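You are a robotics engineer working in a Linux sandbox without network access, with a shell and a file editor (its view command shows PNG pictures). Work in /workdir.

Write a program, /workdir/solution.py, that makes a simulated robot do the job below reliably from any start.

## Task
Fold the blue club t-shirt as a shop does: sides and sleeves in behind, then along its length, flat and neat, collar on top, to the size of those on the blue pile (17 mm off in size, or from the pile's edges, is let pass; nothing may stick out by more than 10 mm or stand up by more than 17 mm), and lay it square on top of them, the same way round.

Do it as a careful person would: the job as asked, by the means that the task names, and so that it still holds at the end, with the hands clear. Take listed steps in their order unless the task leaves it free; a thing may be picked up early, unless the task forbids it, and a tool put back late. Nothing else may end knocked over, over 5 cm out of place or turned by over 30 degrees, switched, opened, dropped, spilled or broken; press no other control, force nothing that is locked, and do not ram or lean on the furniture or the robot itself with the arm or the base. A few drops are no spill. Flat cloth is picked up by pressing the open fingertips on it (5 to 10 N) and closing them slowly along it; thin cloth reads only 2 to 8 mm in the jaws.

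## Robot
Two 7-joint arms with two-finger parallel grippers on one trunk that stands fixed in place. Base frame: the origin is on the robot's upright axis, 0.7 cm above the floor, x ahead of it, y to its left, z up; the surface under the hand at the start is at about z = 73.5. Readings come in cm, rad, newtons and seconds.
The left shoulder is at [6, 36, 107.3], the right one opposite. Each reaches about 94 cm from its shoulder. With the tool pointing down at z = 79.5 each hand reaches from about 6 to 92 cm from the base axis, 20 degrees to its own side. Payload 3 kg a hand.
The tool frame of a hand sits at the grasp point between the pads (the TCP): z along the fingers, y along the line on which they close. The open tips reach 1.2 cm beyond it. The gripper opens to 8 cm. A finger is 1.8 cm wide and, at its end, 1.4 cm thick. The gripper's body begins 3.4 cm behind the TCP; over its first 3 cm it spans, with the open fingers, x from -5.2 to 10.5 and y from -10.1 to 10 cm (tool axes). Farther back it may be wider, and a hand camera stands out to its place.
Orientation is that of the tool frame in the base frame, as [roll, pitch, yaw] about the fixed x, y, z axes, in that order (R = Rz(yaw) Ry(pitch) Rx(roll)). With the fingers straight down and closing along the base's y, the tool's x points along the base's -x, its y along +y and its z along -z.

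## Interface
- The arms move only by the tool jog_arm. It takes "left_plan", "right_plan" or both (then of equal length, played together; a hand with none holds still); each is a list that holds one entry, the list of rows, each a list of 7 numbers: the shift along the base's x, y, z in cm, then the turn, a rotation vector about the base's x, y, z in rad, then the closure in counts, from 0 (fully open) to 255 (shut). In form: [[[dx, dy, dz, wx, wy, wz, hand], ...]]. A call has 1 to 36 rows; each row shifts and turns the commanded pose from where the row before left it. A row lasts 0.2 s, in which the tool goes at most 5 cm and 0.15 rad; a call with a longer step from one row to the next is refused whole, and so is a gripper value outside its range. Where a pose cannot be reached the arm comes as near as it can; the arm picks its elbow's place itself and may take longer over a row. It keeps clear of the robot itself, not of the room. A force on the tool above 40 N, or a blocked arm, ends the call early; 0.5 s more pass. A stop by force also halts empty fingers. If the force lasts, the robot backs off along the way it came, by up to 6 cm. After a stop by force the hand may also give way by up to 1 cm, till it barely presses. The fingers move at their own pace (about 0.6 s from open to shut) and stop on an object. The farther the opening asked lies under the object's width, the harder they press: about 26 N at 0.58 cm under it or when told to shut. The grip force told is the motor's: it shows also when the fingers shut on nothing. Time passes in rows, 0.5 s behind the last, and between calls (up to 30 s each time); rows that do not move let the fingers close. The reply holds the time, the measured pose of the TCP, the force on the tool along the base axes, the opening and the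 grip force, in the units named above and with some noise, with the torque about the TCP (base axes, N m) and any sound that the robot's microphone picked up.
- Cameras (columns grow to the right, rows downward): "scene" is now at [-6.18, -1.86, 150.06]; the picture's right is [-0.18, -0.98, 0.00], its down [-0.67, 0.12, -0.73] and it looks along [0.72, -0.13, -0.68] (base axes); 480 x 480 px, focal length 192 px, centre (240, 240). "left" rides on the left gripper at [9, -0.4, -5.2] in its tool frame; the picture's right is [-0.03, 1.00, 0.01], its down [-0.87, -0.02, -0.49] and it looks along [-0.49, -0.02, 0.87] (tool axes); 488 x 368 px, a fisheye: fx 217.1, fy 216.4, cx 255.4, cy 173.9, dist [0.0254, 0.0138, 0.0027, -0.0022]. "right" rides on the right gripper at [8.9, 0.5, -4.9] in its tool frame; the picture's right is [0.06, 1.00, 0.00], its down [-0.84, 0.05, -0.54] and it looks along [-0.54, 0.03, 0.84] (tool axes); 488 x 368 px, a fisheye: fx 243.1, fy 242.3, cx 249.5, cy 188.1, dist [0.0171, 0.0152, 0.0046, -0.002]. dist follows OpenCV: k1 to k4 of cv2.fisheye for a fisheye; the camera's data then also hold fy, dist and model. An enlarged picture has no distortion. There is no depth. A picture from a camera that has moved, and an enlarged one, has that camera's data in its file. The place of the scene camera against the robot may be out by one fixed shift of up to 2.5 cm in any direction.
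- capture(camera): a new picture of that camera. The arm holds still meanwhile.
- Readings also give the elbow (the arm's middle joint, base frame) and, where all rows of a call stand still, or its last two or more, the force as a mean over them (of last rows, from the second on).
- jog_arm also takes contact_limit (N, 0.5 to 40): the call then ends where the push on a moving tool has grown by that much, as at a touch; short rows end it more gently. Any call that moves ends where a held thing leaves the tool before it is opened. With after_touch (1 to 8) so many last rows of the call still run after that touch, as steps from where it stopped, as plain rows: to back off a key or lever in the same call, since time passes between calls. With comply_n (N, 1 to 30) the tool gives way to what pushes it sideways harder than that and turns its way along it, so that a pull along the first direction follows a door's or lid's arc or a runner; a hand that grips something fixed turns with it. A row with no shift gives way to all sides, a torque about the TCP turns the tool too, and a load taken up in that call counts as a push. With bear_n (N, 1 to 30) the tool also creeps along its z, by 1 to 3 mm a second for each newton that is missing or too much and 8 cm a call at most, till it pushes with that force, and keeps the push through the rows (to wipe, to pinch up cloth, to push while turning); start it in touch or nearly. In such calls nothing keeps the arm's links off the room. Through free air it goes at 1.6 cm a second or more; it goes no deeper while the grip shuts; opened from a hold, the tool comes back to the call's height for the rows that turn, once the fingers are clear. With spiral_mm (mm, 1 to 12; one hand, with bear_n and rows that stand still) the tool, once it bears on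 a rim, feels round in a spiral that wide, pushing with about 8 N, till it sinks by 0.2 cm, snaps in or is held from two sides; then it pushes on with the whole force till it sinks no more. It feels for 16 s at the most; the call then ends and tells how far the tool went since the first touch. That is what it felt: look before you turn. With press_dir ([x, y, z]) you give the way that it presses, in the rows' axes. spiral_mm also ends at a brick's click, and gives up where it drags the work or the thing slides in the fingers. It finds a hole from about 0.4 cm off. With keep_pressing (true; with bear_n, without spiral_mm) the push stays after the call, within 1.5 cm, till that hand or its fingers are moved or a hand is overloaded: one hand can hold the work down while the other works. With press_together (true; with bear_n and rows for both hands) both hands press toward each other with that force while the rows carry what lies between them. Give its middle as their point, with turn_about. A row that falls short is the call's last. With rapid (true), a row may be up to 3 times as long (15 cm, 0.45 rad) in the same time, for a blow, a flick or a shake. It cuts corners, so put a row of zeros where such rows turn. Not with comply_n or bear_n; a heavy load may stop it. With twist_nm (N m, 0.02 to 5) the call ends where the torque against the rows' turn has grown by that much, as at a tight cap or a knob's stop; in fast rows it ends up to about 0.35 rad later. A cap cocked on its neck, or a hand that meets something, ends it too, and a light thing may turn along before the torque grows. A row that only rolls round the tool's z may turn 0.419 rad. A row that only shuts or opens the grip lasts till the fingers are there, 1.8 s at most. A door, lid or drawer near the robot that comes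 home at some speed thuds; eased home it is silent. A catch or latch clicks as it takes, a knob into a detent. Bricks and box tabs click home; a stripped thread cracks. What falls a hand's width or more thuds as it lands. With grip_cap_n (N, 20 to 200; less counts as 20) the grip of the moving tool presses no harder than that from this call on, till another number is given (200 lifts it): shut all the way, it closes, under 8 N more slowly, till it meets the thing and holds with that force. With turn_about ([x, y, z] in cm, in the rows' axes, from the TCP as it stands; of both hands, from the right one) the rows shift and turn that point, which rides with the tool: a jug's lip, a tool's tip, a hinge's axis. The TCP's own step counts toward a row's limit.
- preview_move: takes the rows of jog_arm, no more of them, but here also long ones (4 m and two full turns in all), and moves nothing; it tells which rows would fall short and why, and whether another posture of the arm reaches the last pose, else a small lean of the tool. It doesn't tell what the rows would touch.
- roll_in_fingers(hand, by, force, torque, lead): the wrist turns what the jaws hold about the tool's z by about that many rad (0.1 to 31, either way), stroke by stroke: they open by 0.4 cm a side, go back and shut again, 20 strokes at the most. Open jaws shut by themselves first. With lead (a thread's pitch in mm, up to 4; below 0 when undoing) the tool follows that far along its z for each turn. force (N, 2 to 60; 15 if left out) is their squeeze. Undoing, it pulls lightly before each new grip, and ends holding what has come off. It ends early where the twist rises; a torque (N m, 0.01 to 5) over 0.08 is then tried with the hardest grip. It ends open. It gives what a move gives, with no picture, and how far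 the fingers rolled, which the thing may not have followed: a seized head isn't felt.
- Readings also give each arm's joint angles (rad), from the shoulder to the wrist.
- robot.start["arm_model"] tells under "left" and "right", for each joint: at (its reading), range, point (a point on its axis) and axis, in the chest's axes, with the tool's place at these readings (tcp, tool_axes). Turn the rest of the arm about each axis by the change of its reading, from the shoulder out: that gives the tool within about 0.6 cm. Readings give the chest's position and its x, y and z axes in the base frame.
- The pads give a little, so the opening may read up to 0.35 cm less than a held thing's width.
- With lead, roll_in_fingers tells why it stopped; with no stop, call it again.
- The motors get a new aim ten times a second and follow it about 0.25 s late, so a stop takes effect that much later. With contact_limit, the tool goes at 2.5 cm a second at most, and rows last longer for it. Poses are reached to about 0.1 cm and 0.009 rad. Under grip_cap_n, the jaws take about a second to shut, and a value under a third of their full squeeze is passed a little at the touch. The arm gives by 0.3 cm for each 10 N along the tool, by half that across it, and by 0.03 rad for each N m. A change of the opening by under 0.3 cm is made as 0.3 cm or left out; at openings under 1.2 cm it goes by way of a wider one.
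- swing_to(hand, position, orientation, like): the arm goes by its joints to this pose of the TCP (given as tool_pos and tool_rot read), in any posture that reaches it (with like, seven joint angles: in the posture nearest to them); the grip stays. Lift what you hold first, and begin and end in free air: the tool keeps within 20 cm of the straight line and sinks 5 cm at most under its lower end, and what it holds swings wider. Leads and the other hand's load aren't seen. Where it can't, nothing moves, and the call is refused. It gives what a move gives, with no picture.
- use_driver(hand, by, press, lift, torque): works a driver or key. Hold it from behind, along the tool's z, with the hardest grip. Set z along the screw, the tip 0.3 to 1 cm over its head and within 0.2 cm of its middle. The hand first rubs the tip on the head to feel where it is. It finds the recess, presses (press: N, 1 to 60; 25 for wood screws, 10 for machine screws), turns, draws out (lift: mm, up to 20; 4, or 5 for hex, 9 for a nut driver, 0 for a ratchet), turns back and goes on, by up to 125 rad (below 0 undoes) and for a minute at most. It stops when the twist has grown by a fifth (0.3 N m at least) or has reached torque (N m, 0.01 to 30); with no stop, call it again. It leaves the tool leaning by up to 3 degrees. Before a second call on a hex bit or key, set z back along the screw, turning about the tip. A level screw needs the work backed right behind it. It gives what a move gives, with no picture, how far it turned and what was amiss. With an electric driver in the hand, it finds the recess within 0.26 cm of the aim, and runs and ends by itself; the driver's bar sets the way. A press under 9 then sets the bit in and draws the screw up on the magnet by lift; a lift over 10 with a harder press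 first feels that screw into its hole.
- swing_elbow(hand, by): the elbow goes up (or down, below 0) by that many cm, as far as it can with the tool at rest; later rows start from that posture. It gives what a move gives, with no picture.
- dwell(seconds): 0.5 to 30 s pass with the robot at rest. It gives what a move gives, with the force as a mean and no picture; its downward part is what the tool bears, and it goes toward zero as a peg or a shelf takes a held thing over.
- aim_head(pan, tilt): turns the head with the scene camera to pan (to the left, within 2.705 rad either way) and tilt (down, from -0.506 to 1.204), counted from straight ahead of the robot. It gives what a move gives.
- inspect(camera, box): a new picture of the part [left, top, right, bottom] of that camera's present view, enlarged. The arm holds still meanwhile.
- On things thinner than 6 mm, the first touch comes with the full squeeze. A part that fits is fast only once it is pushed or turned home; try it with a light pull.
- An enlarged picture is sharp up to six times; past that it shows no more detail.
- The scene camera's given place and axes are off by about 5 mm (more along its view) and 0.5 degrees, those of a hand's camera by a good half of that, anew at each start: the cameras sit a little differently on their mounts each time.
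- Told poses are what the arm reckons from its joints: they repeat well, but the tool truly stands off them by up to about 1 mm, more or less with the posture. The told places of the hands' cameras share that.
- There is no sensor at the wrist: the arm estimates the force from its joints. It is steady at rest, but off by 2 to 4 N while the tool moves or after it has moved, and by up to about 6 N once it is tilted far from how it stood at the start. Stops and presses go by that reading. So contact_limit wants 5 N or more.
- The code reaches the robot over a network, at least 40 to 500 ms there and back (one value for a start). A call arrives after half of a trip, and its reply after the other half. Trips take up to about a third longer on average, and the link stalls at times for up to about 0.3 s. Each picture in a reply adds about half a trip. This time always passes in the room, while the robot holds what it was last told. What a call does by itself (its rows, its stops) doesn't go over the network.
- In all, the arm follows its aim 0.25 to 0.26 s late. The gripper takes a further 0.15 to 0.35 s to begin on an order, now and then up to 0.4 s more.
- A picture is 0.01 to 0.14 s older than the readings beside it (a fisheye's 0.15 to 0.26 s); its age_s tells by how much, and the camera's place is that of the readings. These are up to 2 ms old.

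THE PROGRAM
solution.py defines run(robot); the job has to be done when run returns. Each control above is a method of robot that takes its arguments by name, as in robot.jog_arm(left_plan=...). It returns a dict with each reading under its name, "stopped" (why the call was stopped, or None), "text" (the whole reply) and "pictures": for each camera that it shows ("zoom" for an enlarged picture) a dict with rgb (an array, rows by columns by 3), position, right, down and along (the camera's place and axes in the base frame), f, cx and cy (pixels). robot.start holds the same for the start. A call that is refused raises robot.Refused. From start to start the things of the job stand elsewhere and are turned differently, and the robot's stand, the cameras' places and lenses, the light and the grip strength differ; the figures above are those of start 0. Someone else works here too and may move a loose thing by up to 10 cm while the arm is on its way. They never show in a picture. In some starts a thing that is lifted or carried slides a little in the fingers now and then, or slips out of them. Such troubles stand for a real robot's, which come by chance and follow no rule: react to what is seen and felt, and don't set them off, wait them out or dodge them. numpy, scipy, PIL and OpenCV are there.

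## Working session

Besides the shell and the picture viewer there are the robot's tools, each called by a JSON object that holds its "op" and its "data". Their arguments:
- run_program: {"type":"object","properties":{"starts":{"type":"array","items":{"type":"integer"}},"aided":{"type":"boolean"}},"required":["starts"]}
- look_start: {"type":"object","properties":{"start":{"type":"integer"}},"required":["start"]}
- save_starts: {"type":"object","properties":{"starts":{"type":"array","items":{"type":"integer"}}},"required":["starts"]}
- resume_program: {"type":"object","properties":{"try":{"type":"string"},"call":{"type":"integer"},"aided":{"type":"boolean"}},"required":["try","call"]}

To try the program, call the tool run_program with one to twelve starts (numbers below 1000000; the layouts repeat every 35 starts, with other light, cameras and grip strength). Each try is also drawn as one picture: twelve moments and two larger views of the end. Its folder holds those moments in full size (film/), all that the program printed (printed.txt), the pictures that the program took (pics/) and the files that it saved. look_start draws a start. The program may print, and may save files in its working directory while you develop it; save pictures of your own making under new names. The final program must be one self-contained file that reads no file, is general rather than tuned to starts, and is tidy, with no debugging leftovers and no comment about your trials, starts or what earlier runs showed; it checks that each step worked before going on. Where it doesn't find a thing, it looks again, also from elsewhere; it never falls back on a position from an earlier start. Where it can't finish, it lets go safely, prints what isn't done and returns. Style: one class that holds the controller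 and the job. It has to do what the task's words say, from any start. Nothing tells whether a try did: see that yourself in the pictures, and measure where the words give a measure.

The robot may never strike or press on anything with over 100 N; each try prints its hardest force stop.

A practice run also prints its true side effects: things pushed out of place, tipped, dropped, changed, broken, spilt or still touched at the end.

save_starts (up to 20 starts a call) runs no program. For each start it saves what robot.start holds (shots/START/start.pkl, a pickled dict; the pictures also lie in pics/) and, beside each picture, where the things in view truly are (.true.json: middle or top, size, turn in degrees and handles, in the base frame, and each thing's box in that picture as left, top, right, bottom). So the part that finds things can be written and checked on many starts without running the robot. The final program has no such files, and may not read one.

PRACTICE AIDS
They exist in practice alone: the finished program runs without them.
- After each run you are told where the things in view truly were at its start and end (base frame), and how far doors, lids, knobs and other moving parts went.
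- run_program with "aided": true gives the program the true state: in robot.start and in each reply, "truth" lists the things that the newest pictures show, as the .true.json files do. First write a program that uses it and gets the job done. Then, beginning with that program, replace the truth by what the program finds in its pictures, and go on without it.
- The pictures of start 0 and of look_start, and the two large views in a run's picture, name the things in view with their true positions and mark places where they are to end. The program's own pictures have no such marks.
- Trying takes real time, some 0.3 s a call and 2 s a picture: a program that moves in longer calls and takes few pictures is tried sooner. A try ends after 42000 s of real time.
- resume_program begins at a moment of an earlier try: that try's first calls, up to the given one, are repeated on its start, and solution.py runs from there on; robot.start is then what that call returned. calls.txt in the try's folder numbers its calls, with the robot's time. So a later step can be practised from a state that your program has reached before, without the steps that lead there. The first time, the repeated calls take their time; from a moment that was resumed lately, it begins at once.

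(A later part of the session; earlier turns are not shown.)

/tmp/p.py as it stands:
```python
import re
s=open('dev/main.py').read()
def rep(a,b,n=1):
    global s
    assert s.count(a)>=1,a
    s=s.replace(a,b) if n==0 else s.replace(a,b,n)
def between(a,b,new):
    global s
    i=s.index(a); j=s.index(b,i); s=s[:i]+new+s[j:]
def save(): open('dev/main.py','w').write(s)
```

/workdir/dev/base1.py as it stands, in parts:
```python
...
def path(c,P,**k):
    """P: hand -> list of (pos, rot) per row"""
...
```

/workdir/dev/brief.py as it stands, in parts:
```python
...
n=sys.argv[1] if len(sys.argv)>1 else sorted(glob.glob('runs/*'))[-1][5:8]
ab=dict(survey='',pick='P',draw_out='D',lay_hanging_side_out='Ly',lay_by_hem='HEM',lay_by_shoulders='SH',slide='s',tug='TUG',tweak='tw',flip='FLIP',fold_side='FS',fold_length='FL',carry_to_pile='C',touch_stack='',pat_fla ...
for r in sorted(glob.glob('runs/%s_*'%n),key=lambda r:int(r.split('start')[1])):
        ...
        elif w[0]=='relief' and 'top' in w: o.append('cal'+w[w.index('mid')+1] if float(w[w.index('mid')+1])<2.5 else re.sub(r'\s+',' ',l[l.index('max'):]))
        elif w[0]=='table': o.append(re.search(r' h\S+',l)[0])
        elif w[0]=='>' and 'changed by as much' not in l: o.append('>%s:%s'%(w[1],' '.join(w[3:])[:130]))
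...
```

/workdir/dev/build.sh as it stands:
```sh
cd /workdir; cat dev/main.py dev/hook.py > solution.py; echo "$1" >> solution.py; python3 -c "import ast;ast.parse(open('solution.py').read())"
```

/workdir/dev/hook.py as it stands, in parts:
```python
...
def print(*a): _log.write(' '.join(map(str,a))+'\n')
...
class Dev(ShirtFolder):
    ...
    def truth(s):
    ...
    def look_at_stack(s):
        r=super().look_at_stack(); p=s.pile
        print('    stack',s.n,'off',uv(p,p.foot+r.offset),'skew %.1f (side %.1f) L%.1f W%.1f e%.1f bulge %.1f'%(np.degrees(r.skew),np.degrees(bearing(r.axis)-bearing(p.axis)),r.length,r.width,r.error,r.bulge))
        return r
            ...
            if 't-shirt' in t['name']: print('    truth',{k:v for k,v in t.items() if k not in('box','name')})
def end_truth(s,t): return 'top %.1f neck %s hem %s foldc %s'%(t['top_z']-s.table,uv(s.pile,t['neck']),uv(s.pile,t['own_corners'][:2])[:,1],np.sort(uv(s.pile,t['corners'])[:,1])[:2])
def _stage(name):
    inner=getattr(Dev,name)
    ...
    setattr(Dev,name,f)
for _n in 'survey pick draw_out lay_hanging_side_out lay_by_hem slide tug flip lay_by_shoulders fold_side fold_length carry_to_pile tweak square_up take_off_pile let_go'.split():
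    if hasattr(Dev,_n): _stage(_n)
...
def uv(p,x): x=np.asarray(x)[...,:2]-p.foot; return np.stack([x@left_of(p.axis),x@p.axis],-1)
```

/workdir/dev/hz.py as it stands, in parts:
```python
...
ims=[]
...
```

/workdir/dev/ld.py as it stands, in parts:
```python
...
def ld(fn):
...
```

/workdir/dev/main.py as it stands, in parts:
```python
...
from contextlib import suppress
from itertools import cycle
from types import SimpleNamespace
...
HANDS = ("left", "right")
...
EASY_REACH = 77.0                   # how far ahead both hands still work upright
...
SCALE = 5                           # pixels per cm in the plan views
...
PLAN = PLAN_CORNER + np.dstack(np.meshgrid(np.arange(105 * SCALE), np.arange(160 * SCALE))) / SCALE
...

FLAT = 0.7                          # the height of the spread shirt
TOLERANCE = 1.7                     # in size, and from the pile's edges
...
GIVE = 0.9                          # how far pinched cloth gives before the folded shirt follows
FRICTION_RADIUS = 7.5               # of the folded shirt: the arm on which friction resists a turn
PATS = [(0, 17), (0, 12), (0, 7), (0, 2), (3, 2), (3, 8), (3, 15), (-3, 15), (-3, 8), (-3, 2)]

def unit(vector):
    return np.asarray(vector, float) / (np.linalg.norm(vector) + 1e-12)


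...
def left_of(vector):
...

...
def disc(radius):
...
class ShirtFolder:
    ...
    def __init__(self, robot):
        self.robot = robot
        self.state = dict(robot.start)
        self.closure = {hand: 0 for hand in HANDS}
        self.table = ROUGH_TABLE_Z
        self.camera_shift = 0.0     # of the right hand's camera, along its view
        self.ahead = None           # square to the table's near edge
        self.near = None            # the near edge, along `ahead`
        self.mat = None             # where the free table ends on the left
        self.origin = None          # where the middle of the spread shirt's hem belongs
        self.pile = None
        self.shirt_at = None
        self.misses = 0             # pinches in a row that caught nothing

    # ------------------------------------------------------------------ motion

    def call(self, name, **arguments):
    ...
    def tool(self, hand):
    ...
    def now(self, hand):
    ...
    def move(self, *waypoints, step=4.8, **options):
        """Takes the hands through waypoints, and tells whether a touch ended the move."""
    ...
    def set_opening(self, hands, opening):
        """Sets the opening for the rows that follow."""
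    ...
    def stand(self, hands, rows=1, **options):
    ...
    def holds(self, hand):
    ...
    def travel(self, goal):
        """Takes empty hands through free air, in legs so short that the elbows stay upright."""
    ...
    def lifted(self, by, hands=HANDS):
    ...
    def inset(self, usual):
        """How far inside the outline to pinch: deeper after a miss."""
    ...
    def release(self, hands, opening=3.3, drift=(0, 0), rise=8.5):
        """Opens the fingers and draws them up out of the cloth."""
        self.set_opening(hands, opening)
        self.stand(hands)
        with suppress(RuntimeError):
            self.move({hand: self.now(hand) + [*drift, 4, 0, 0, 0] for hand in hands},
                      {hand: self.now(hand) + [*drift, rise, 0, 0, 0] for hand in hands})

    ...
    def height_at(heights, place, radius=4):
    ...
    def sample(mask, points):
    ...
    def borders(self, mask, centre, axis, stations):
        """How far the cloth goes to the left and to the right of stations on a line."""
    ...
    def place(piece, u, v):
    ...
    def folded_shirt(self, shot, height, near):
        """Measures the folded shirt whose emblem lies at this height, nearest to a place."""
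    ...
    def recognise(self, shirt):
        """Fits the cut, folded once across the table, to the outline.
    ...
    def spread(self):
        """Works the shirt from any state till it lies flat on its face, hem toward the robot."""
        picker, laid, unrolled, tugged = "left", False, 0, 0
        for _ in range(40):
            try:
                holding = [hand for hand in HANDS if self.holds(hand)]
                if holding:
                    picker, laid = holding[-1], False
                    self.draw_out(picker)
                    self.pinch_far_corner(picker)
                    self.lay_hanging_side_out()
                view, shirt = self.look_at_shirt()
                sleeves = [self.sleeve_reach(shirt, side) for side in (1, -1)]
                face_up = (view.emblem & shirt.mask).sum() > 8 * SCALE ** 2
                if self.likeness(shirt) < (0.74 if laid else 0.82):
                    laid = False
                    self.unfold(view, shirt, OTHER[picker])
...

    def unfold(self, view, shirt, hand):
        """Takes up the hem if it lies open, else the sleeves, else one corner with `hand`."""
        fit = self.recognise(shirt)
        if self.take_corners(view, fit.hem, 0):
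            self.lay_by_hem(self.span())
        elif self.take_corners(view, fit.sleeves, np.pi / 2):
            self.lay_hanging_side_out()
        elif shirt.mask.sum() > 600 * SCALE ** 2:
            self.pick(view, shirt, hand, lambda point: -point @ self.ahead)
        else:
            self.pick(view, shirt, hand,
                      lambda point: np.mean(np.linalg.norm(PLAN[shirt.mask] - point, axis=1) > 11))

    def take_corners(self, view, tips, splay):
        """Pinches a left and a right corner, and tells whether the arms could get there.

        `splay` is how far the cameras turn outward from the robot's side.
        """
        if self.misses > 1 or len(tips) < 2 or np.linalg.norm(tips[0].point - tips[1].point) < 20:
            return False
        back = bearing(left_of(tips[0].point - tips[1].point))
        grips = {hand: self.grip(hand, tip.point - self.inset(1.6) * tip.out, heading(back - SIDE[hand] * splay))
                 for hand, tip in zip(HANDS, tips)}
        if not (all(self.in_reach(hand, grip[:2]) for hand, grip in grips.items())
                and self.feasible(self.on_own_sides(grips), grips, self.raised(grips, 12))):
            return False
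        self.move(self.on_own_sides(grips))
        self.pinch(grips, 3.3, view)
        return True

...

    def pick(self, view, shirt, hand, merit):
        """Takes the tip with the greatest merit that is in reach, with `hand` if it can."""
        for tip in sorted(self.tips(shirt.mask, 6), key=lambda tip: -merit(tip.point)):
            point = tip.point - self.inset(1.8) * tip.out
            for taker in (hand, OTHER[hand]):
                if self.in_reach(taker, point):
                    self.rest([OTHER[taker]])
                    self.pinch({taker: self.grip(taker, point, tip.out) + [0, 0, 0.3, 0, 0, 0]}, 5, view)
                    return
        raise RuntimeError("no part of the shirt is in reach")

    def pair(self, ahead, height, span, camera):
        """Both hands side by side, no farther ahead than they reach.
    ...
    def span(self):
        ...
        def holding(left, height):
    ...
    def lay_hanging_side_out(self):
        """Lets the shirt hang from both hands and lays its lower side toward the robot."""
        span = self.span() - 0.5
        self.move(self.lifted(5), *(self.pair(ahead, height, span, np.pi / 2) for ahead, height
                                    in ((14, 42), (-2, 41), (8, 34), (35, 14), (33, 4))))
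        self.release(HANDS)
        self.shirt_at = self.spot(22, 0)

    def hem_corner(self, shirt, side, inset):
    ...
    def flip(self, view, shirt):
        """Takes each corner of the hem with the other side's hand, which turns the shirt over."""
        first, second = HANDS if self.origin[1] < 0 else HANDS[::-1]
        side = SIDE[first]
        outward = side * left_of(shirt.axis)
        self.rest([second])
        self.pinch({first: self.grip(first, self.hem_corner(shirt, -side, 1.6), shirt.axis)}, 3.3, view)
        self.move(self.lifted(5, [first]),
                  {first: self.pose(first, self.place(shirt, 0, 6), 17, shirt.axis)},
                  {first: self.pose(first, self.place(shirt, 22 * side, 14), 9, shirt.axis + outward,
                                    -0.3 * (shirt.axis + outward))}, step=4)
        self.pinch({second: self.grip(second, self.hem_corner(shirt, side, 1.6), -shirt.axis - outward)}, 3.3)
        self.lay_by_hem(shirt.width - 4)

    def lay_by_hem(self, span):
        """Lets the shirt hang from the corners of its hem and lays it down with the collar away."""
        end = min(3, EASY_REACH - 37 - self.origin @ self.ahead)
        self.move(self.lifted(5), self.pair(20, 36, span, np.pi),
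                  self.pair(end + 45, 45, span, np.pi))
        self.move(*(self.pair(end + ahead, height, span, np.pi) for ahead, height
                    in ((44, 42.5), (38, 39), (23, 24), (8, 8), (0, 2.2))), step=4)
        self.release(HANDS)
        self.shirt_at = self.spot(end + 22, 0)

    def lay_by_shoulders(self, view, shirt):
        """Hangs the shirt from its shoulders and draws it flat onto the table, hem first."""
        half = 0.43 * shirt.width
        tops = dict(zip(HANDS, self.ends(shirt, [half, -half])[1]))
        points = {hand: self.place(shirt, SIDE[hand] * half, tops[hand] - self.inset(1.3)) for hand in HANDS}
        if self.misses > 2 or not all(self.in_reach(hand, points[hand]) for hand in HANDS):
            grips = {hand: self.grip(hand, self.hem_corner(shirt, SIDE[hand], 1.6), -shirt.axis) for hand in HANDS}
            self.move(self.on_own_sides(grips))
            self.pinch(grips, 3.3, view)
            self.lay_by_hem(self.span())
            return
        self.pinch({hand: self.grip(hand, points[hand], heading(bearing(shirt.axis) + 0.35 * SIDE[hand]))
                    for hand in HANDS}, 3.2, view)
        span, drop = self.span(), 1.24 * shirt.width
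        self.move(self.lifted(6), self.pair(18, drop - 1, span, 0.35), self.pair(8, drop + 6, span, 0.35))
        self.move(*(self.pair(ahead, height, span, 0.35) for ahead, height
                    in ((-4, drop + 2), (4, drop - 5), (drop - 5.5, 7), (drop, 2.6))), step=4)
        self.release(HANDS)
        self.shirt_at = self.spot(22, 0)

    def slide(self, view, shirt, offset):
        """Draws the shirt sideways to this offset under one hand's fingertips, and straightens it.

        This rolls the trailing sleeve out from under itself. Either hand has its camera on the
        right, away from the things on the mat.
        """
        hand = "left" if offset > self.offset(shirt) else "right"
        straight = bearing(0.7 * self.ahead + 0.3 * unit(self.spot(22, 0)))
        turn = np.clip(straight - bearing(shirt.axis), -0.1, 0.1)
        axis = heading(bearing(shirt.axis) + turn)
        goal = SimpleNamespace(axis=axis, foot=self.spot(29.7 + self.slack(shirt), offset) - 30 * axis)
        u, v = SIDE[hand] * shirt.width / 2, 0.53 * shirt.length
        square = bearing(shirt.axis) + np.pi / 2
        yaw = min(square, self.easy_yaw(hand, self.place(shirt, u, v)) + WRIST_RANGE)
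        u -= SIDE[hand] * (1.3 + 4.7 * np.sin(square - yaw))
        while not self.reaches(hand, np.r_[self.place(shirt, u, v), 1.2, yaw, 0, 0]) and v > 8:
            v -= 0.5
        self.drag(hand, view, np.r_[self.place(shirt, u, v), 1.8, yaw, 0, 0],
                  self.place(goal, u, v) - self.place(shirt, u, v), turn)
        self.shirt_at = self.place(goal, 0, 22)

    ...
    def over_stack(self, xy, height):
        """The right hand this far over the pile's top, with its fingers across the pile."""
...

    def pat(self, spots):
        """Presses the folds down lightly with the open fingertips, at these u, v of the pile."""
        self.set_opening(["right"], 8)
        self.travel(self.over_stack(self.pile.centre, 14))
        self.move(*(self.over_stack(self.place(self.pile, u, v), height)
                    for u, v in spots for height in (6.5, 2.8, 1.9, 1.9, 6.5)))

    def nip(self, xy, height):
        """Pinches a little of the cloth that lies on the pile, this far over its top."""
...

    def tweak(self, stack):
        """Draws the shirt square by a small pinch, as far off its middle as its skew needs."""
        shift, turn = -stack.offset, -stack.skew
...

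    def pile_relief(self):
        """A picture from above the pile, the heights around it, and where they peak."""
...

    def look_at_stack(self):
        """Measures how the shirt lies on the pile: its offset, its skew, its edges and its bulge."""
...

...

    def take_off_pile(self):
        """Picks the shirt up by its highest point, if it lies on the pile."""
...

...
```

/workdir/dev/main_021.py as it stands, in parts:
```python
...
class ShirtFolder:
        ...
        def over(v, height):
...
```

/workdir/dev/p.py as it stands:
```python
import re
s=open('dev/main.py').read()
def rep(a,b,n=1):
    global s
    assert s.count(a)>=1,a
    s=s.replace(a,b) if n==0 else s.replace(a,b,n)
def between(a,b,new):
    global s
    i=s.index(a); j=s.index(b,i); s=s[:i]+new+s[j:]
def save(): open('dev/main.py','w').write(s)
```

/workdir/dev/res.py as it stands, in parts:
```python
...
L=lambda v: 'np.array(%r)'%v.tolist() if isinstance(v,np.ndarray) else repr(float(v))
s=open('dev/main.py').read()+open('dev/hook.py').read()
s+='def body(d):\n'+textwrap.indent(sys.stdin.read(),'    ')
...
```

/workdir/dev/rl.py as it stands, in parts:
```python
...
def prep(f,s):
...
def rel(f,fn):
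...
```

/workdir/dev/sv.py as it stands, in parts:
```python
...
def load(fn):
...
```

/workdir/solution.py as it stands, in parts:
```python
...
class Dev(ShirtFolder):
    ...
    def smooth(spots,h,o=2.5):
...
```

View /tmp/m.png

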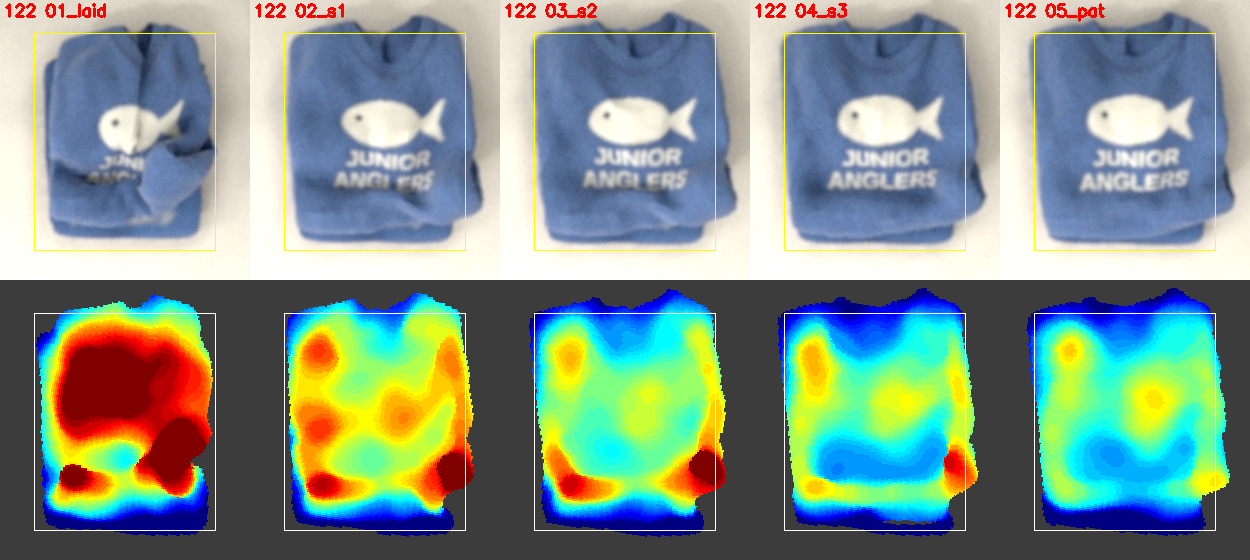

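```bash
cd /workdir && cp dev/main.py dev/main_050.py && cat > /tmp/e.py <<'EOF'
exec(open('dev/p.py').read())
between('FRICTION_RADIUS =','\n\ndef unit','''STROKES = [(0, 14), (0, 17), (0, 10)]
PATS = [(0, 17), (0, 12), (0, 7), (0, 2), (3, 2), (3, 8), (3, 15), (-3, 15), (-3, 8), (-3, 2)]
''')
rep('''    def pat(self, spots):
        """Presses the folds down lightly with the open fingertips, at these u, v of the pile."""
        self.set_opening(["right"], 8)
        self.travel(self.over_stack(self.pile.centre, 14))
        self.move(*(self.over_stack(self.place(self.pile, u, v), height)
                    for u, v in spots for height in (6.5, 2.8, 1.9, 1.9, 6.5)))
''','''    def smooth(self):
        """Strokes lengthwise pleats out of the shirt on the pile by opening the fingers on it."""
        self.travel(self.over_stack(self.pile.centre, 14))
        for u, v in STROKES:
            spot = self.place(self.pile, u, v)
            self.set_opening(["right"], 2.5)
            self.move(*(self.over_stack(spot, height) for height in (8, 8, 8, 4, 2.1)))
            self.release(["right"], 8, rise=6)

    def pat(self):
        """Presses the folds down lightly with the open fingertips."""
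        self.set_opening(["right"], 8)
        self.travel(self.over_stack(self.pile.centre, 14))
        self.move(*(self.over_stack(self.place(self.pile, u, v), height)
                    for u, v in PATS for height in (6.5, 2.8, 1.9, 1.9, 6.5)))
''')
between('    def tweak(self','    def pile_relief','''    def tweak(self, edge, height):
        """Draws an edge of the shirt outward by a small pinch, near the end that needs it most."""
        start = np.average(edge.ends, axis=0, weights=np.maximum(edge.pulls, 0)) - 2 * edge.out
        end = start + (edge.pulls.max() + GIVE) * edge.out
        self.nip(start, height)
        with suppress(RuntimeError):
            self.move(self.over_stack(start, height + 1.2), self.over_stack(end, height + 1.2),
                      self.over_stack(end, height + 0.4), step=0.7)
        self.release(["right"], 5, rise=6)

''')
between('    def look_at_stack','    def take_off_pile','''    def edges(self, mask, axis, length, width):
        """The shirt's two edges along an axis of the pile.

        Each has a place near either end, how far it overhangs there, and how far it should go out.
        """
        centre, stations = self.pile.centre, np.outer([-1, 1], np.linspace(0.19, 0.35, 9)) * length
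        reaches = [list(self.borders(mask, centre, axis, end).values()) for end in stations]
        reaches = np.percentile(reaches, 70, axis=2).T
        overhangs = reaches - width / 2 - 0.2
        pulls = np.maximum((overhangs[::-1] - overhangs) / 2, -overhangs - 0.3)
        return [SimpleNamespace(out=out, overhangs=overhangs[side], pulls=pulls[side],
                                ends=centre + np.outer(stations[:, -1], axis) + np.outer(reaches[side], out))
                for side, out in enumerate((left_of(axis), -left_of(axis)))]

    def look_at_stack(self):
        """Measures how the shirt lies on the pile: its edges and its bulge."""
        pile = self.pile
        shot, heights, _ = self.pile_relief()
        stack = self.folded_shirt(shot, self.height_at(heights, pile.centre, 8), pile.centre)
        if stack is None or stack.height < pile.height + 0.7 or stack.axis @ pile.axis < 0.8:
            raise RuntimeError("the shirt does not lie folded and front up on the pile")
        u, v = (PLAN - pile.foot) @ left_of(pile.axis), (PLAN - pile.foot) @ pile.axis
        bare = ((heights < pile.height + 0.3) & (np.abs(u) < pile.width / 2)
                & (v > 0) & (v < 0.85 * pile.length))
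        stack.edges = (self.edges(stack.mask & ~bare, pile.axis, pile.length, pile.width)
                       + self.edges(stack.mask & ~bare, left_of(pile.axis), pile.width, pile.length))
        stack.error = max(np.abs(edge.overhangs).max() for edge in stack.edges)
        stack.bulge = heights.max() - stack.height
        return stack

    def square_up(self):
        """Works the shirt till it lies flat and square on the pile, and checks that it does."""
        self.smooth()
        for rounds_left in (4, 3, 2, 1, 0):
            self.pat()
            stack = self.look_at_stack()
            edge = max(stack.edges, key=lambda edge: edge.pulls.max())
            if rounds_left and edge.pulls.max() > 0.8:
                self.tweak(edge, stack.height - self.pile.height)
            elif stack.bulge < 1.3:
                break
        if max(stack.error, stack.bulge) > TOLERANCE:
            raise RuntimeError("the shirt does not lie flat and square on the pile")

''')
save()
h=open('dev/hook.py').read()
i=h.index("        print('    stack',s.n"); j=h.index("\n",i)
h=h[:i]+"        print('    stack',s.n,*[n+'%+.1f%+.1f'%tuple(e.overhangs) for n,e in zip('LRFC',r.edges)],'p%.1f bulge %.1f'%(max(e.pulls.max() for e in r.edges),r.bulge))"+h[j:]
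h=h.replace("uv(s.pile,t['own_corners'][:2])[:,1],np.sort(uv(s.pile,t['corners'])[:,1])[:2])\ndef _stage","uv(s.pile,t['own_corners'][:2]).mean(0),np.sort(uv(s.pile,t['corners'])[:,1])[:2])\ndef _stage")
open('dev/hook.py','w').write(h)
EOF
python3 /tmp/e.py; cat > dev/ed.py <<'EOF'
# ed.py hm files -> look_at_stack offline
import sys,os; sys.path.insert(0,'/workdir/dev')
from rl import *
for fn in sys.argv[1:]:
    f,d=ld(os.environ.get('CTX') or sorted(glob.glob(os.path.dirname(fn)+'/v*over.pkl'))[0]); it=iter([prep(f,s) for s in pickle.load(open(fn,'rb'))]); f.picture_from_above=lambda *a:next(it)
    try: r=f.look_at_stack()
    except RuntimeError as e: print(fn,e); continue
    print(fn.split('start')[1],*[n+'%+.1f%+.1f'%tuple(e.overhangs) for n,e in zip('LRFC',r.edges)],'p%.1f bulge %.1f h %.1f+%.1f'%(max(e.pulls.max() for e in r.edges),r.bulge,f.pile.height,r.height-f.pile.height))
EOF
python3 dev/ed.py runs/050_start12[0-24-9]/hm_03* runs/050_start12[02]/hm_06* runs/050_start129/hm_05* runs/049_start10[16]/hm_06*
```

```text
120/hm_03_.pkl L-1.1-0.8 R+0.9-0.1 F+0.1+0.2 C-0.4-0.1 p1.0 bulge 0.9 h 3.3+2.3
121/hm_03_.pkl L+0.5+0.8 R-0.2-0.6 F-0.2+0.2 C+0.1-0.2 p0.7 bulge 0.8 h 3.3+2.1
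122/hm_03_.pkl L-1.2-0.8 R+0.4-0.2 F-1.2-1.6 C+1.3+0.4 p1.3 bulge 1.0 h 3.4+2.4
124/hm_03_.pkl L-0.4-0.8 R-0.3-1.3 F-0.5+0.6 C-0.3+0.6 p1.0 bulge 1.1 h 3.4+2.2
125/hm_03_.pkl L-0.4-1.1 R+0.3+1.2 F+1.1+0.2 C-0.3+0.1 p1.1 bulge 0.4 h 3.2+2.3
126/hm_03_.pkl L-0.3-0.2 R-0.9-0.3 F-0.1-0.0 C-0.2+0.3 p0.6 bulge 1.2 h 3.3+2.2
127/hm_03_.pkl L-1.8-0.8 R+0.5+1.4 F-0.1-0.4 C+0.3+0.5 p1.5 bulge 0.6 h 3.2+2.4
128/hm_03_.pkl L-0.6-0.8 R+0.3-0.6 F+0.8+0.2 C-0.8-0.8 p0.8 bulge 0.7 h 3.2+2.2
129/hm_03_.pkl L-0.7-0.8 R+0.4+0.8 F-1.2-1.3 C+0.5+0.8 p1.0 bulge 0.9 h 3.3+2.1
120/hm_06_.pkl L-0.7-0.8 R+0.6-0.4 F+0.1+0.4 C+0.1+0.3 p0.6 bulge 0.8 h 3.3+2.1
122/hm_06_.pkl L-0.5-0.0 R+0.3-0.5 F-1.5-0.8 C+0.1-0.3 p1.2 bulge 1.0 h 3.4+1.9
129/hm_05_.pkl L-0.3-0.2 R+0.1+0.6 F-1.0-0.6 C+0.0+0.1 p0.7 bulge 0.7 h 3.3+2.0
101/hm_06_.pkl L-0.9-0.6 R-1.8+0.9 F-0.5-4.4 C+0.2+0.7 p4.1 bulge 0.9 h 3.4+2.0
106/hm_06_.pkl L-0.6-1.3 R-0.6-0.7 F+1.4+1.5 C-0.4-0.2 p1.0 bulge 0.8 h 3.1+2.0
```

```bash
cd /workdir && cat > /tmp/pr.py <<'EOF'
import sys,os; sys.path.insert(0,'/workdir/dev')
from rl import *
for fn,line in (('050_start128/hm_03_',('u',17)),('050_start128/hm_03_',('u',14)),('050_start120/hm_03_',('u',17)),('050_start127/hm_03_',('u',14)),('050_start121/hm_03_',('u',12)),('050_start122/hm_03_',('v',4)),('050_start129/hm_03_',('v',4)),('050_start129/hm_05_',('v',4)),('050_start129/hm_05_',('v',0)),('050_start128/hm_03_',('v',4))):
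    fn='runs/'+fn+'.pkl'; f,d=ld(sorted(glob.glob(os.path.dirname(fn)+'/v*over.pkl'))[0]); sh,H=rel(f,fn); p=f.pile
    P=[f.place(p,u,line[1]) for u in np.arange(10.5,4,-.5)] if line[0]=='u' else [f.place(p,line[1],v) for v in np.arange(-1.5,5,.5)]
    h=f.sample(H,np.array(P)); print(fn[14:23],line,' '.join('  . ' if x==0 else '%4.1f'%(x-p.height) for x in h))
EOF
python3 /tmp/pr.py
```

```text
128/hm_03 ('u', 17)   .    .    .    .   0.3  0.8  1.3  1.8  2.0  2.1  2.1  2.1  2.1
128/hm_03 ('u', 14)   .    .    .    .   0.4  0.6  1.2  2.2  2.6  2.8  2.8  2.9  2.8
120/hm_03 ('u', 17)   .    .    .   0.2  0.5  1.1  1.5  1.8  1.9  2.1  2.4  2.5  2.4
127/hm_03 ('u', 14)   .    .    .    .   0.5  0.9  1.3  2.5  2.8  2.8  2.9  2.9  2.9
121/hm_03 ('u', 12)   .   0.4  0.7  1.1  2.3  2.5  2.6  2.6  2.6  2.6  2.5  2.5  2.4
122/hm_03 ('v', 4)   .    .    .    .  -0.5 -0.2  0.2  1.1  1.7  2.1  2.2  2.3  2.3
129/hm_03 ('v', 4)   .    .    .    .  -0.2  0.6  1.0  1.4  1.8  1.9  2.0  2.1  2.1
129/hm_05 ('v', 4)   .    .    .    .   1.1  1.5  1.6  1.7  1.9  2.0  2.0  2.1  2.1
129/hm_05 ('v', 0)   .    .    .    .   1.1  1.1  1.1  1.1  1.1  1.1  1.1  1.1  1.1
128/hm_03 ('v', 4)   .    .   0.7  1.1  1.4  1.6  1.8  2.0  2.0  2.1  2.1  2.2  2.2
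```

```bash
cd /workdir && cat > /tmp/e.py <<'EOF'
exec(open('dev/p.py').read())
between("        bare = ((heights","        stack.error =",'''        over_pile = (np.abs(u) < pile.width / 2) & (v > 0)
        collar = (np.abs(u) < 0.4 * pile.width) & (v > 0.7 * pile.length)
        shirt = stack.mask & ((heights > pile.height + 0.9) | collar | ~over_pile)
        shirt = cv2.findNonZero(cv2.morphologyEx(np.uint8(shirt), cv2.MORPH_OPEN, disc(0.6)))
        shirt = cv2.fillConvexPoly(np.zeros(heights.shape), cv2.convexHull(shirt), 1)
        stack.edges = (self.edges(shirt, pile.axis, pile.length, pile.width)
                       + self.edges(shirt, left_of(pile.axis), pile.width, pile.length))
''')
save()
EOF
python3 /tmp/e.py; python3 dev/ed.py runs/050_start12[0-24-9]/hm_03* runs/050_start12[02]/hm_06* runs/050_start129/hm_05*; CTX=runs/050_start122/v19_over.pkl python3 dev/ed.py runs/051_start122/hm_0[345]*
python3 dev/res.py runs/050_start122/v19_over.pkl <<'EOF'
d.keep=lambda *a:None
d.square_up()
EOF
```

```text
120/hm_03_.pkl L-0.9-1.1 R+1.0+0.1 F+0.1+0.4 C-0.2+0.0 p1.0 bulge 0.9 h 3.3+2.3
121/hm_03_.pkl L+0.6+1.0 R-0.1-0.5 F-0.2+0.3 C+0.2+0.1 p0.8 bulge 0.8 h 3.3+2.1
122/hm_03_.pkl L-1.0-0.8 R+0.3-0.1 F-1.6-2.1 C+1.3+0.6 p1.8 bulge 1.0 h 3.4+2.4
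124/hm_03_.pkl L-0.3-0.6 R-0.2-1.3 F-0.5+0.7 C-0.0+0.7 p1.0 bulge 1.1 h 3.4+2.2
125/hm_03_.pkl L-0.4-1.2 R+0.5+1.3 F+1.1+0.3 C+0.3+0.3 p1.2 bulge 0.4 h 3.2+2.3
126/hm_03_.pkl L-0.1-0.0 R-0.4-0.3 F-0.0-0.0 C-0.0+0.5 p0.3 bulge 1.2 h 3.3+2.2
127/hm_03_.pkl L-1.5-0.9 R+0.6+1.4 F+0.0-0.3 C+0.9+0.6 p1.2 bulge 0.6 h 3.2+2.4
128/hm_03_.pkl L-0.4-1.4 R+0.4-0.3 F+1.0+0.2 C-0.4-0.8 p1.1 bulge 0.7 h 3.2+2.2
129/hm_03_.pkl L-0.6-0.8 R+0.6+0.9 F-1.7-1.6 C+0.9+0.8 p1.4 bulge 0.9 h 3.3+2.1
120/hm_06_.pkl L-0.6-1.3 R+0.6-0.1 F+0.3+0.5 C+0.4+0.4 p1.0 bulge 0.8 h 3.3+2.1
122/hm_06_.pkl L-0.4+0.1 R+0.4-0.4 F-1.4-1.4 C+0.4+0.0 p1.1 bulge 1.0 h 3.4+1.9
129/hm_05_.pkl L-0.2-0.1 R+0.2+0.6 F-0.9-0.6 C+0.2+0.3 p0.6 bulge 0.7 h 3.3+2.0
122/hm_03_s2.pkl L-1.0-0.0 R+1.7+0.6 F-1.5-1.5 C+1.8+0.8 p1.7 bulge 3.1 h 3.4+2.1
122/hm_04_s3.pkl L-0.8+0.2 R+1.5+0.4 F-1.0-1.6 C+1.8+0.8 p1.4 bulge 1.8 h 3.4+2.0
122/hm_05_pat.pkl L-0.8+0.3 R+1.5+0.5 F-1.8-2.1 C+1.8+0.9 p1.8 bulge 0.9 h 3.4+1.9
```

{"op": "resume_program", "data": {"try": "050_start122", "call": 235, "aided": true}}

```text
start 122: the program ran to its end; ended at 542 s after 71 calls; force stops 0; side effects: none; picture: runs/052_start122/film.png
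truly, at the start (base frame, cm): blue club t-shirt middle [49.7, 25.7, 77.4], its own corners (two of the hem, then the upper outer ends) [[51.5, 24.9, 75.0], [48.2, 30.8, 75.0], [46.1, 34.4, 75.4], [56.1, 18.2, 74.9]], the middle of its top edge [49.9, 37.1, 75.0], 23% lying open; folded club t-shirt middle [65.1, -20.3, 77.8]; pink leader spool middle [42.8, 62.6, 76.8], turned -70.0 degrees; folded club t-shirt middle [64.6, -21.0, 75.8]; red spare spool middle [35.4, 61.5, 76.8], turned -88.0 degrees; green cleaner bottle middle [57.4, 72.0, 79.5], turned -60.0 degrees; amber oil dropper middle [42.6, 73.7, 79.1], turned -64.0 degrees; purple wax stick middle [36.1, 76.2, 77.7], turned -96.0 degrees; white swab tube middle [50.1, 81.5, 78.5], turned -34.0 degrees
truly, at the end (base frame, cm): blue club t-shirt middle [64.0, -20.1, 79.0], its own corners (two of the hem, then the upper outer ends) [[72.0, -15.4, 78.5], [72.0, -22.9, 78.2], [65.6, -21.1, 79.2], [69.0, -15.1, 79.2]], the middle of its top edge [74.8, -17.8, 78.8], 29% lying open; folded club t-shirt middle [65.0, -20.2, 77.2]; folded club t-shirt middle [64.6, -20.9, 75.6]; green cleaner bottle middle [57.4, 72.0, 79.5], turned -60.0 degrees; pink leader spool middle [42.8, 62.6, 76.8], turned -70.0 degrees; red spare spool middle [35.4, 61.5, 76.8], turned -88.0 degrees; amber oil dropper middle [42.6, 73.7, 79.1], turned -64.0 degrees; white swab tube middle [50.1, 81.5, 78.5], turned -34.0 degrees; purple wax stick middle [36.1, 76.2, 77.7], turned -96.0 degrees; blue washer tub middle [23.0, 62.3, 76.9], turned -37.0 degrees; yellow grease jar middle [29.0, 74.9, 76.9], turned -44.0 degrees
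```

```bash
cd /workdir; r=$(ls -d runs/* | tail -1); grep -v "swing\|truth" $r/log.txt | cut -c1-150; python3 dev/rl.py 5 runs/050_start122/v19_over.pkl $r/hm_*
```

```text
square_up n0 t415 real0
    relief 1  n25 mid 5.4 med 5.3 max 6.5 top 6.9 neck [ 0.7 22. ] hem [-0.1 19.4] foldc [2.  4.3]
    stack 25 L-0.8+0.2 R+1.8+0.4 F-1.6-2.1 C+1.6+0.9 p1.8 bulge 1.1
tweak n25 t459 real236 2.0000000000000027
    rel [0.4 1. ] w 0.34
    relief 2  n47 mid 5.5 med 5.2 max 6.2 top 6.2 neck [ 1. 21.] hem [ 0.2 18.1] foldc [-0.4  3. ]
    stack 47 L-1.2+0.8 R+1.8+0.1 F-0.1+0.6 C+1.0+0.0 p1.5 bulge 0.9
tweak n47 t500 real402 1.900000000000003
    relief 3  n69 mid 5.6 med 5.1 max 6.1 top 6.0 neck [ 0.9 21. ] hem [ 0.  18.1] foldc [0.2 1.7]
    stack 69 L+0.2+1.0 R+0.3-0.2 F-0.2+0.4 C+0.7+0.0 p0.6 bulge 0.7
end n69 t540 real578
```

View /tmp/m.png

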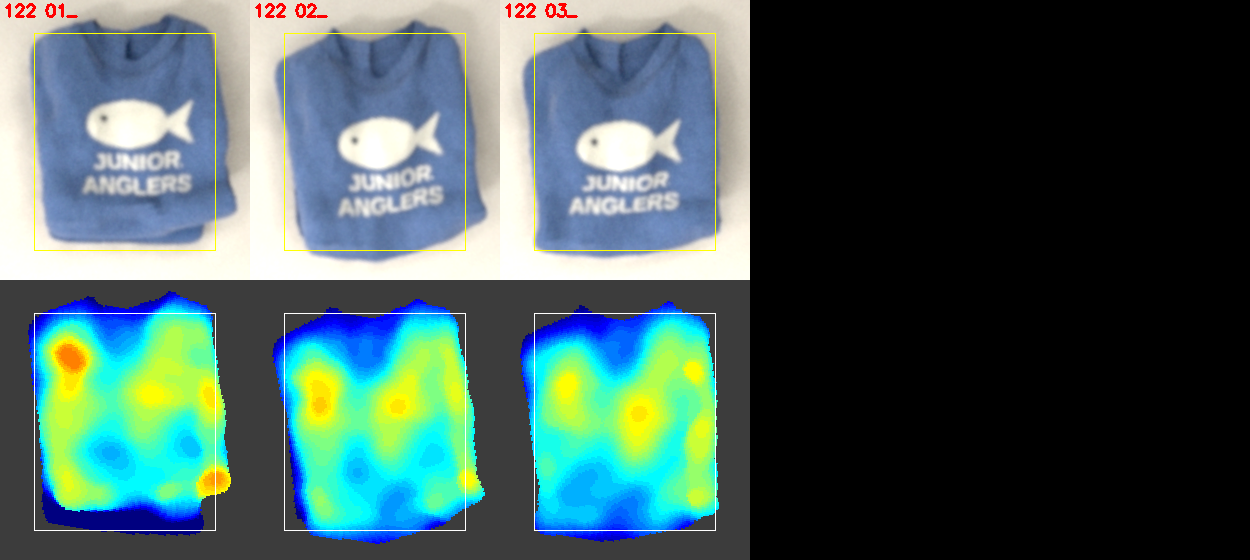

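```bash
cd /workdir && cp dev/main.py dev/main_052.py && cat > /tmp/e.py <<'EOF'
exec(open('dev/p.py').read())
rep('''        self.misses = 0             # pinches in a row that caught nothing
''','''        self.misses = 0             # pinches in a row that caught nothing
        self.picks = 0              # how often the shirt was taken up by one tip
        self.lays = []              # since then: +1 where the hanging side was laid away, else -1
''')
between('    def unfold(self','    def take_corners','''    def unfold(self, view, shirt, hand):
        """Takes up the hem if it lies open, else the sleeves, else the side that hung free.

        Where two hands get no further, it starts afresh from one tip, with `hand`.
        """
        if 0 < len(self.lays) < 6:
            fit = self.recognise(shirt)
            if self.take_corners(view, fit.hem, 0):
                return self.lay_away(self.draw_taut(HEM_SPAN, np.pi), np.pi)
            if self.take_corners(view, fit.sleeves, np.pi / 2):
                return self.lay_hanging_side_out()
            if len(self.lays) == 1 or shirt.mask.sum() > 700 * SCALE ** 2:
                for tips in self.neighbours(shirt, self.lays[-1] * self.ahead)[:2]:
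                    if self.take_corners(view, tips, np.pi / 2):
                        lay = self.lay_toward if self.lays[-1] > 0 else self.lay_away
                        return lay(self.draw_taut(44, np.pi / 2), np.pi / 2)
        return self.pick(view, shirt, hand)

    def neighbours(self, shirt, way):
        """Pairs of a left and a right corner: first those on this side and a hem's width apart."""
        tips = sorted(self.tips(shirt.mask, 4, 0.41), key=lambda tip: -tip.point @ left_of(self.ahead))
        pairs = [(left, right) for left, right in combinations(tips, 2)
                 if np.linalg.norm(left.point - right.point) > 19]
        return sorted(pairs, key=lambda pair: abs(np.linalg.norm(pair[0].point - pair[1].point) - HEM_SPAN)
                      - (pair[0].point + pair[1].point) @ way)

''')
rep("from itertools import cycle","from itertools import combinations, cycle")
rep("FLAT = 0.7 ","HEM_SPAN = 27.5                     # between the hands that hold the hem's corners\nFLAT = 0.7 ")
rep("np.linalg.norm(tips[0].point - tips[1].point) < 20:","np.linalg.norm(tips[0].point - tips[1].point) < 19:")
between('    def pick(self','            point = tip.point - self.inset(1.8)','''    def pick(self, view, shirt, hand):
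        """Takes a tip, with `hand` if it can: the one that stands out most, and later the others."""
        tips = sorted(self.tips(shirt.mask, 6),
                      key=lambda tip: np.mean(np.linalg.norm(PLAN[shirt.mask] - tip.point, axis=1) < 11))
        for tip in np.roll(tips, -self.picks):
''')
rep('''[0, 0, 0.3, 0, 0, 0]}, 5, view)
''','''[0, 0, 0.3, 0, 0, 0]}, 5, view)
                    self.picks += 1
''')
rep('''                    picker, laid = holding[-1], False
''','''                    picker, laid, self.lays = holding[-1], False, []
''')
rep('''(35, 14), (33, 4))))
        self.release(HANDS)
''','''(35, 14), (33, 4))))
        self.release(HANDS)
        self.lays.append(-1)
''')
rep("        self.lay_by_hem(shirt.width - 4)\n","        self.lay_away(self.draw_taut(HEM_SPAN, np.pi), np.pi)\n")
between('    def lay_by_hem','    def lay_by_shoulders','''    def draw_taut(self, most, camera):
        """Draws the hands apart till the cloth is taut or they are `most` apart; gives the span."""
        if self.span() > most - 2:
            return self.span()
        self.move(self.lifted(5), self.pair(20, 36, max(self.span(), 21), camera))
        taut = self.move(self.pair(20, 36, most, camera), step=0.3, contact_limit=5)
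        return self.span() - (1.5 if taut else 0)

    def lay_away(self, span, camera):
        """Lets the shirt hang from both hands and lays its lower side away from the robot."""
        end = min(3, EASY_REACH - 37 - self.origin @ self.ahead)
        self.move(self.lifted(5), self.pair(20, 36, span, camera), self.pair(end + 45, 45, span, camera))
        self.move(*(self.pair(end + ahead, height, span, camera) for ahead, height
                    in ((44, 42.5), (38, 39), (23, 24), (8, 8), (0, 2.2))), step=4)
        self.release(HANDS)
        self.lays.append(1)
        self.shirt_at = self.spot(end + 22, 0)

    def lay_toward(self, span, camera, drop=39):
        """Lets the shirt hang by `drop` from both hands and draws it flat from the table's edge."""
        self.move(self.lifted(6), self.pair(18, drop - 1, span, camera), self.pair(8, drop + 6, span, camera))
        self.move(*(self.pair(ahead, height, span, camera) for ahead, height
                    in ((-4, drop + 2), (4, drop - 5), (drop - 5.5, 7), (drop, 2.6))), step=4)
        self.release(HANDS)
        self.lays.append(-1)
        self.shirt_at = self.spot(22, 0)

''')
rep("            self.lay_by_hem(self.span())\n","            self.lay_away(self.draw_taut(HEM_SPAN, np.pi), np.pi)\n")
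between("        span, drop = self.span(), 1.24","\n    def slide","        self.lay_toward(self.span(), 0.35, 1.24 * shirt.width)\n")
rep('''        self.stand(hands)
        with suppress(RuntimeError):
''','''        with suppress(RuntimeError):
            self.stand(hands)
        with suppress(RuntimeError):
''')
save()
h=open('dev/hook.py').read()
h=h.replace("lay_by_hem slide","lay_away lay_toward draw_taut slide")
open('dev/hook.py','w').write(h)
b=open('dev/brief.py').read().replace("lay_by_hem='HEM'","lay_by_hem='HEM',lay_away='AW',lay_toward='TO',DROP='**DROP**'").replace("        elif w[0]=='table'","        elif w[0]=='holds': o.append(w[1])\n        elif w[0]=='table'")
open('dev/brief.py','w').write(b)
EOF
python3 /tmp/e.py; grep -n "lay_by_hem" dev/main.py; cat > dev/drop.py <<'EOF'
# practice: let go on purpose, to test the recovery
_pinch=Dev.pinch
def pinch(s,grips,*a,**k):
    _pinch(s,grips,*a,**k)
def label(s):
    s.call('capture',camera='scene'); t=s.truth(); o=[]
    if not t: return
    for h in HANDS:
        d=np.linalg.norm(np.array(t['own_corners']+[t['neck']])-s.tool(h)[0],axis=1); o.append('HhSsN'[d.argmin()]+'%.0f'%d.min() if s.holds(h) else '_')
    print('    holds','-'.join(o)+'/%.0f'%s.span())
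_move=Dev.move
def move(s,*w,**k):
    r=_move(s,*w,**k); h=[x for x in HANDS if s.holds(x)]
    if h and min(s.now(x)[2] for x in h)>41.5:
        if len(h)==2: label(s)
        if s.armed:
            s.armed=False; s.drops+=1; who=h if len(h)==1 else [HANDS,['left'],['right']][(s.seed+s.drops)%3]
            print('DROP',who); s.set_opening(who,3.3); s.stand(who); raise RuntimeError('drop')
    return r
Dev.move=move; Dev.armed=False; Dev.drops=0
_sh=Dev.lay_by_shoulders
def sh(s,*a): s.armed=True; return _sh(s,*a)
Dev.lay_by_shoulders=sh
_ly=Dev.lay_hanging_side_out
def ly(s): label(s); return _ly(s)
Dev.lay_hanging_side_out=ly
_sv=Dev.survey
def sv(s): _sv(s); s.seed=int(s.table*1000); s.armed=s.seed%4==0
Dev.survey=sv
EOF
sh dev/build.sh "$(cat dev/drop.py); Dev.REAL=5400"; tail -2 solution.py
```

```text
def sv(s): _sv(s); s.seed=int(s.table*1000); s.armed=s.seed%4==0
Dev.survey=sv; Dev.REAL=5400
```

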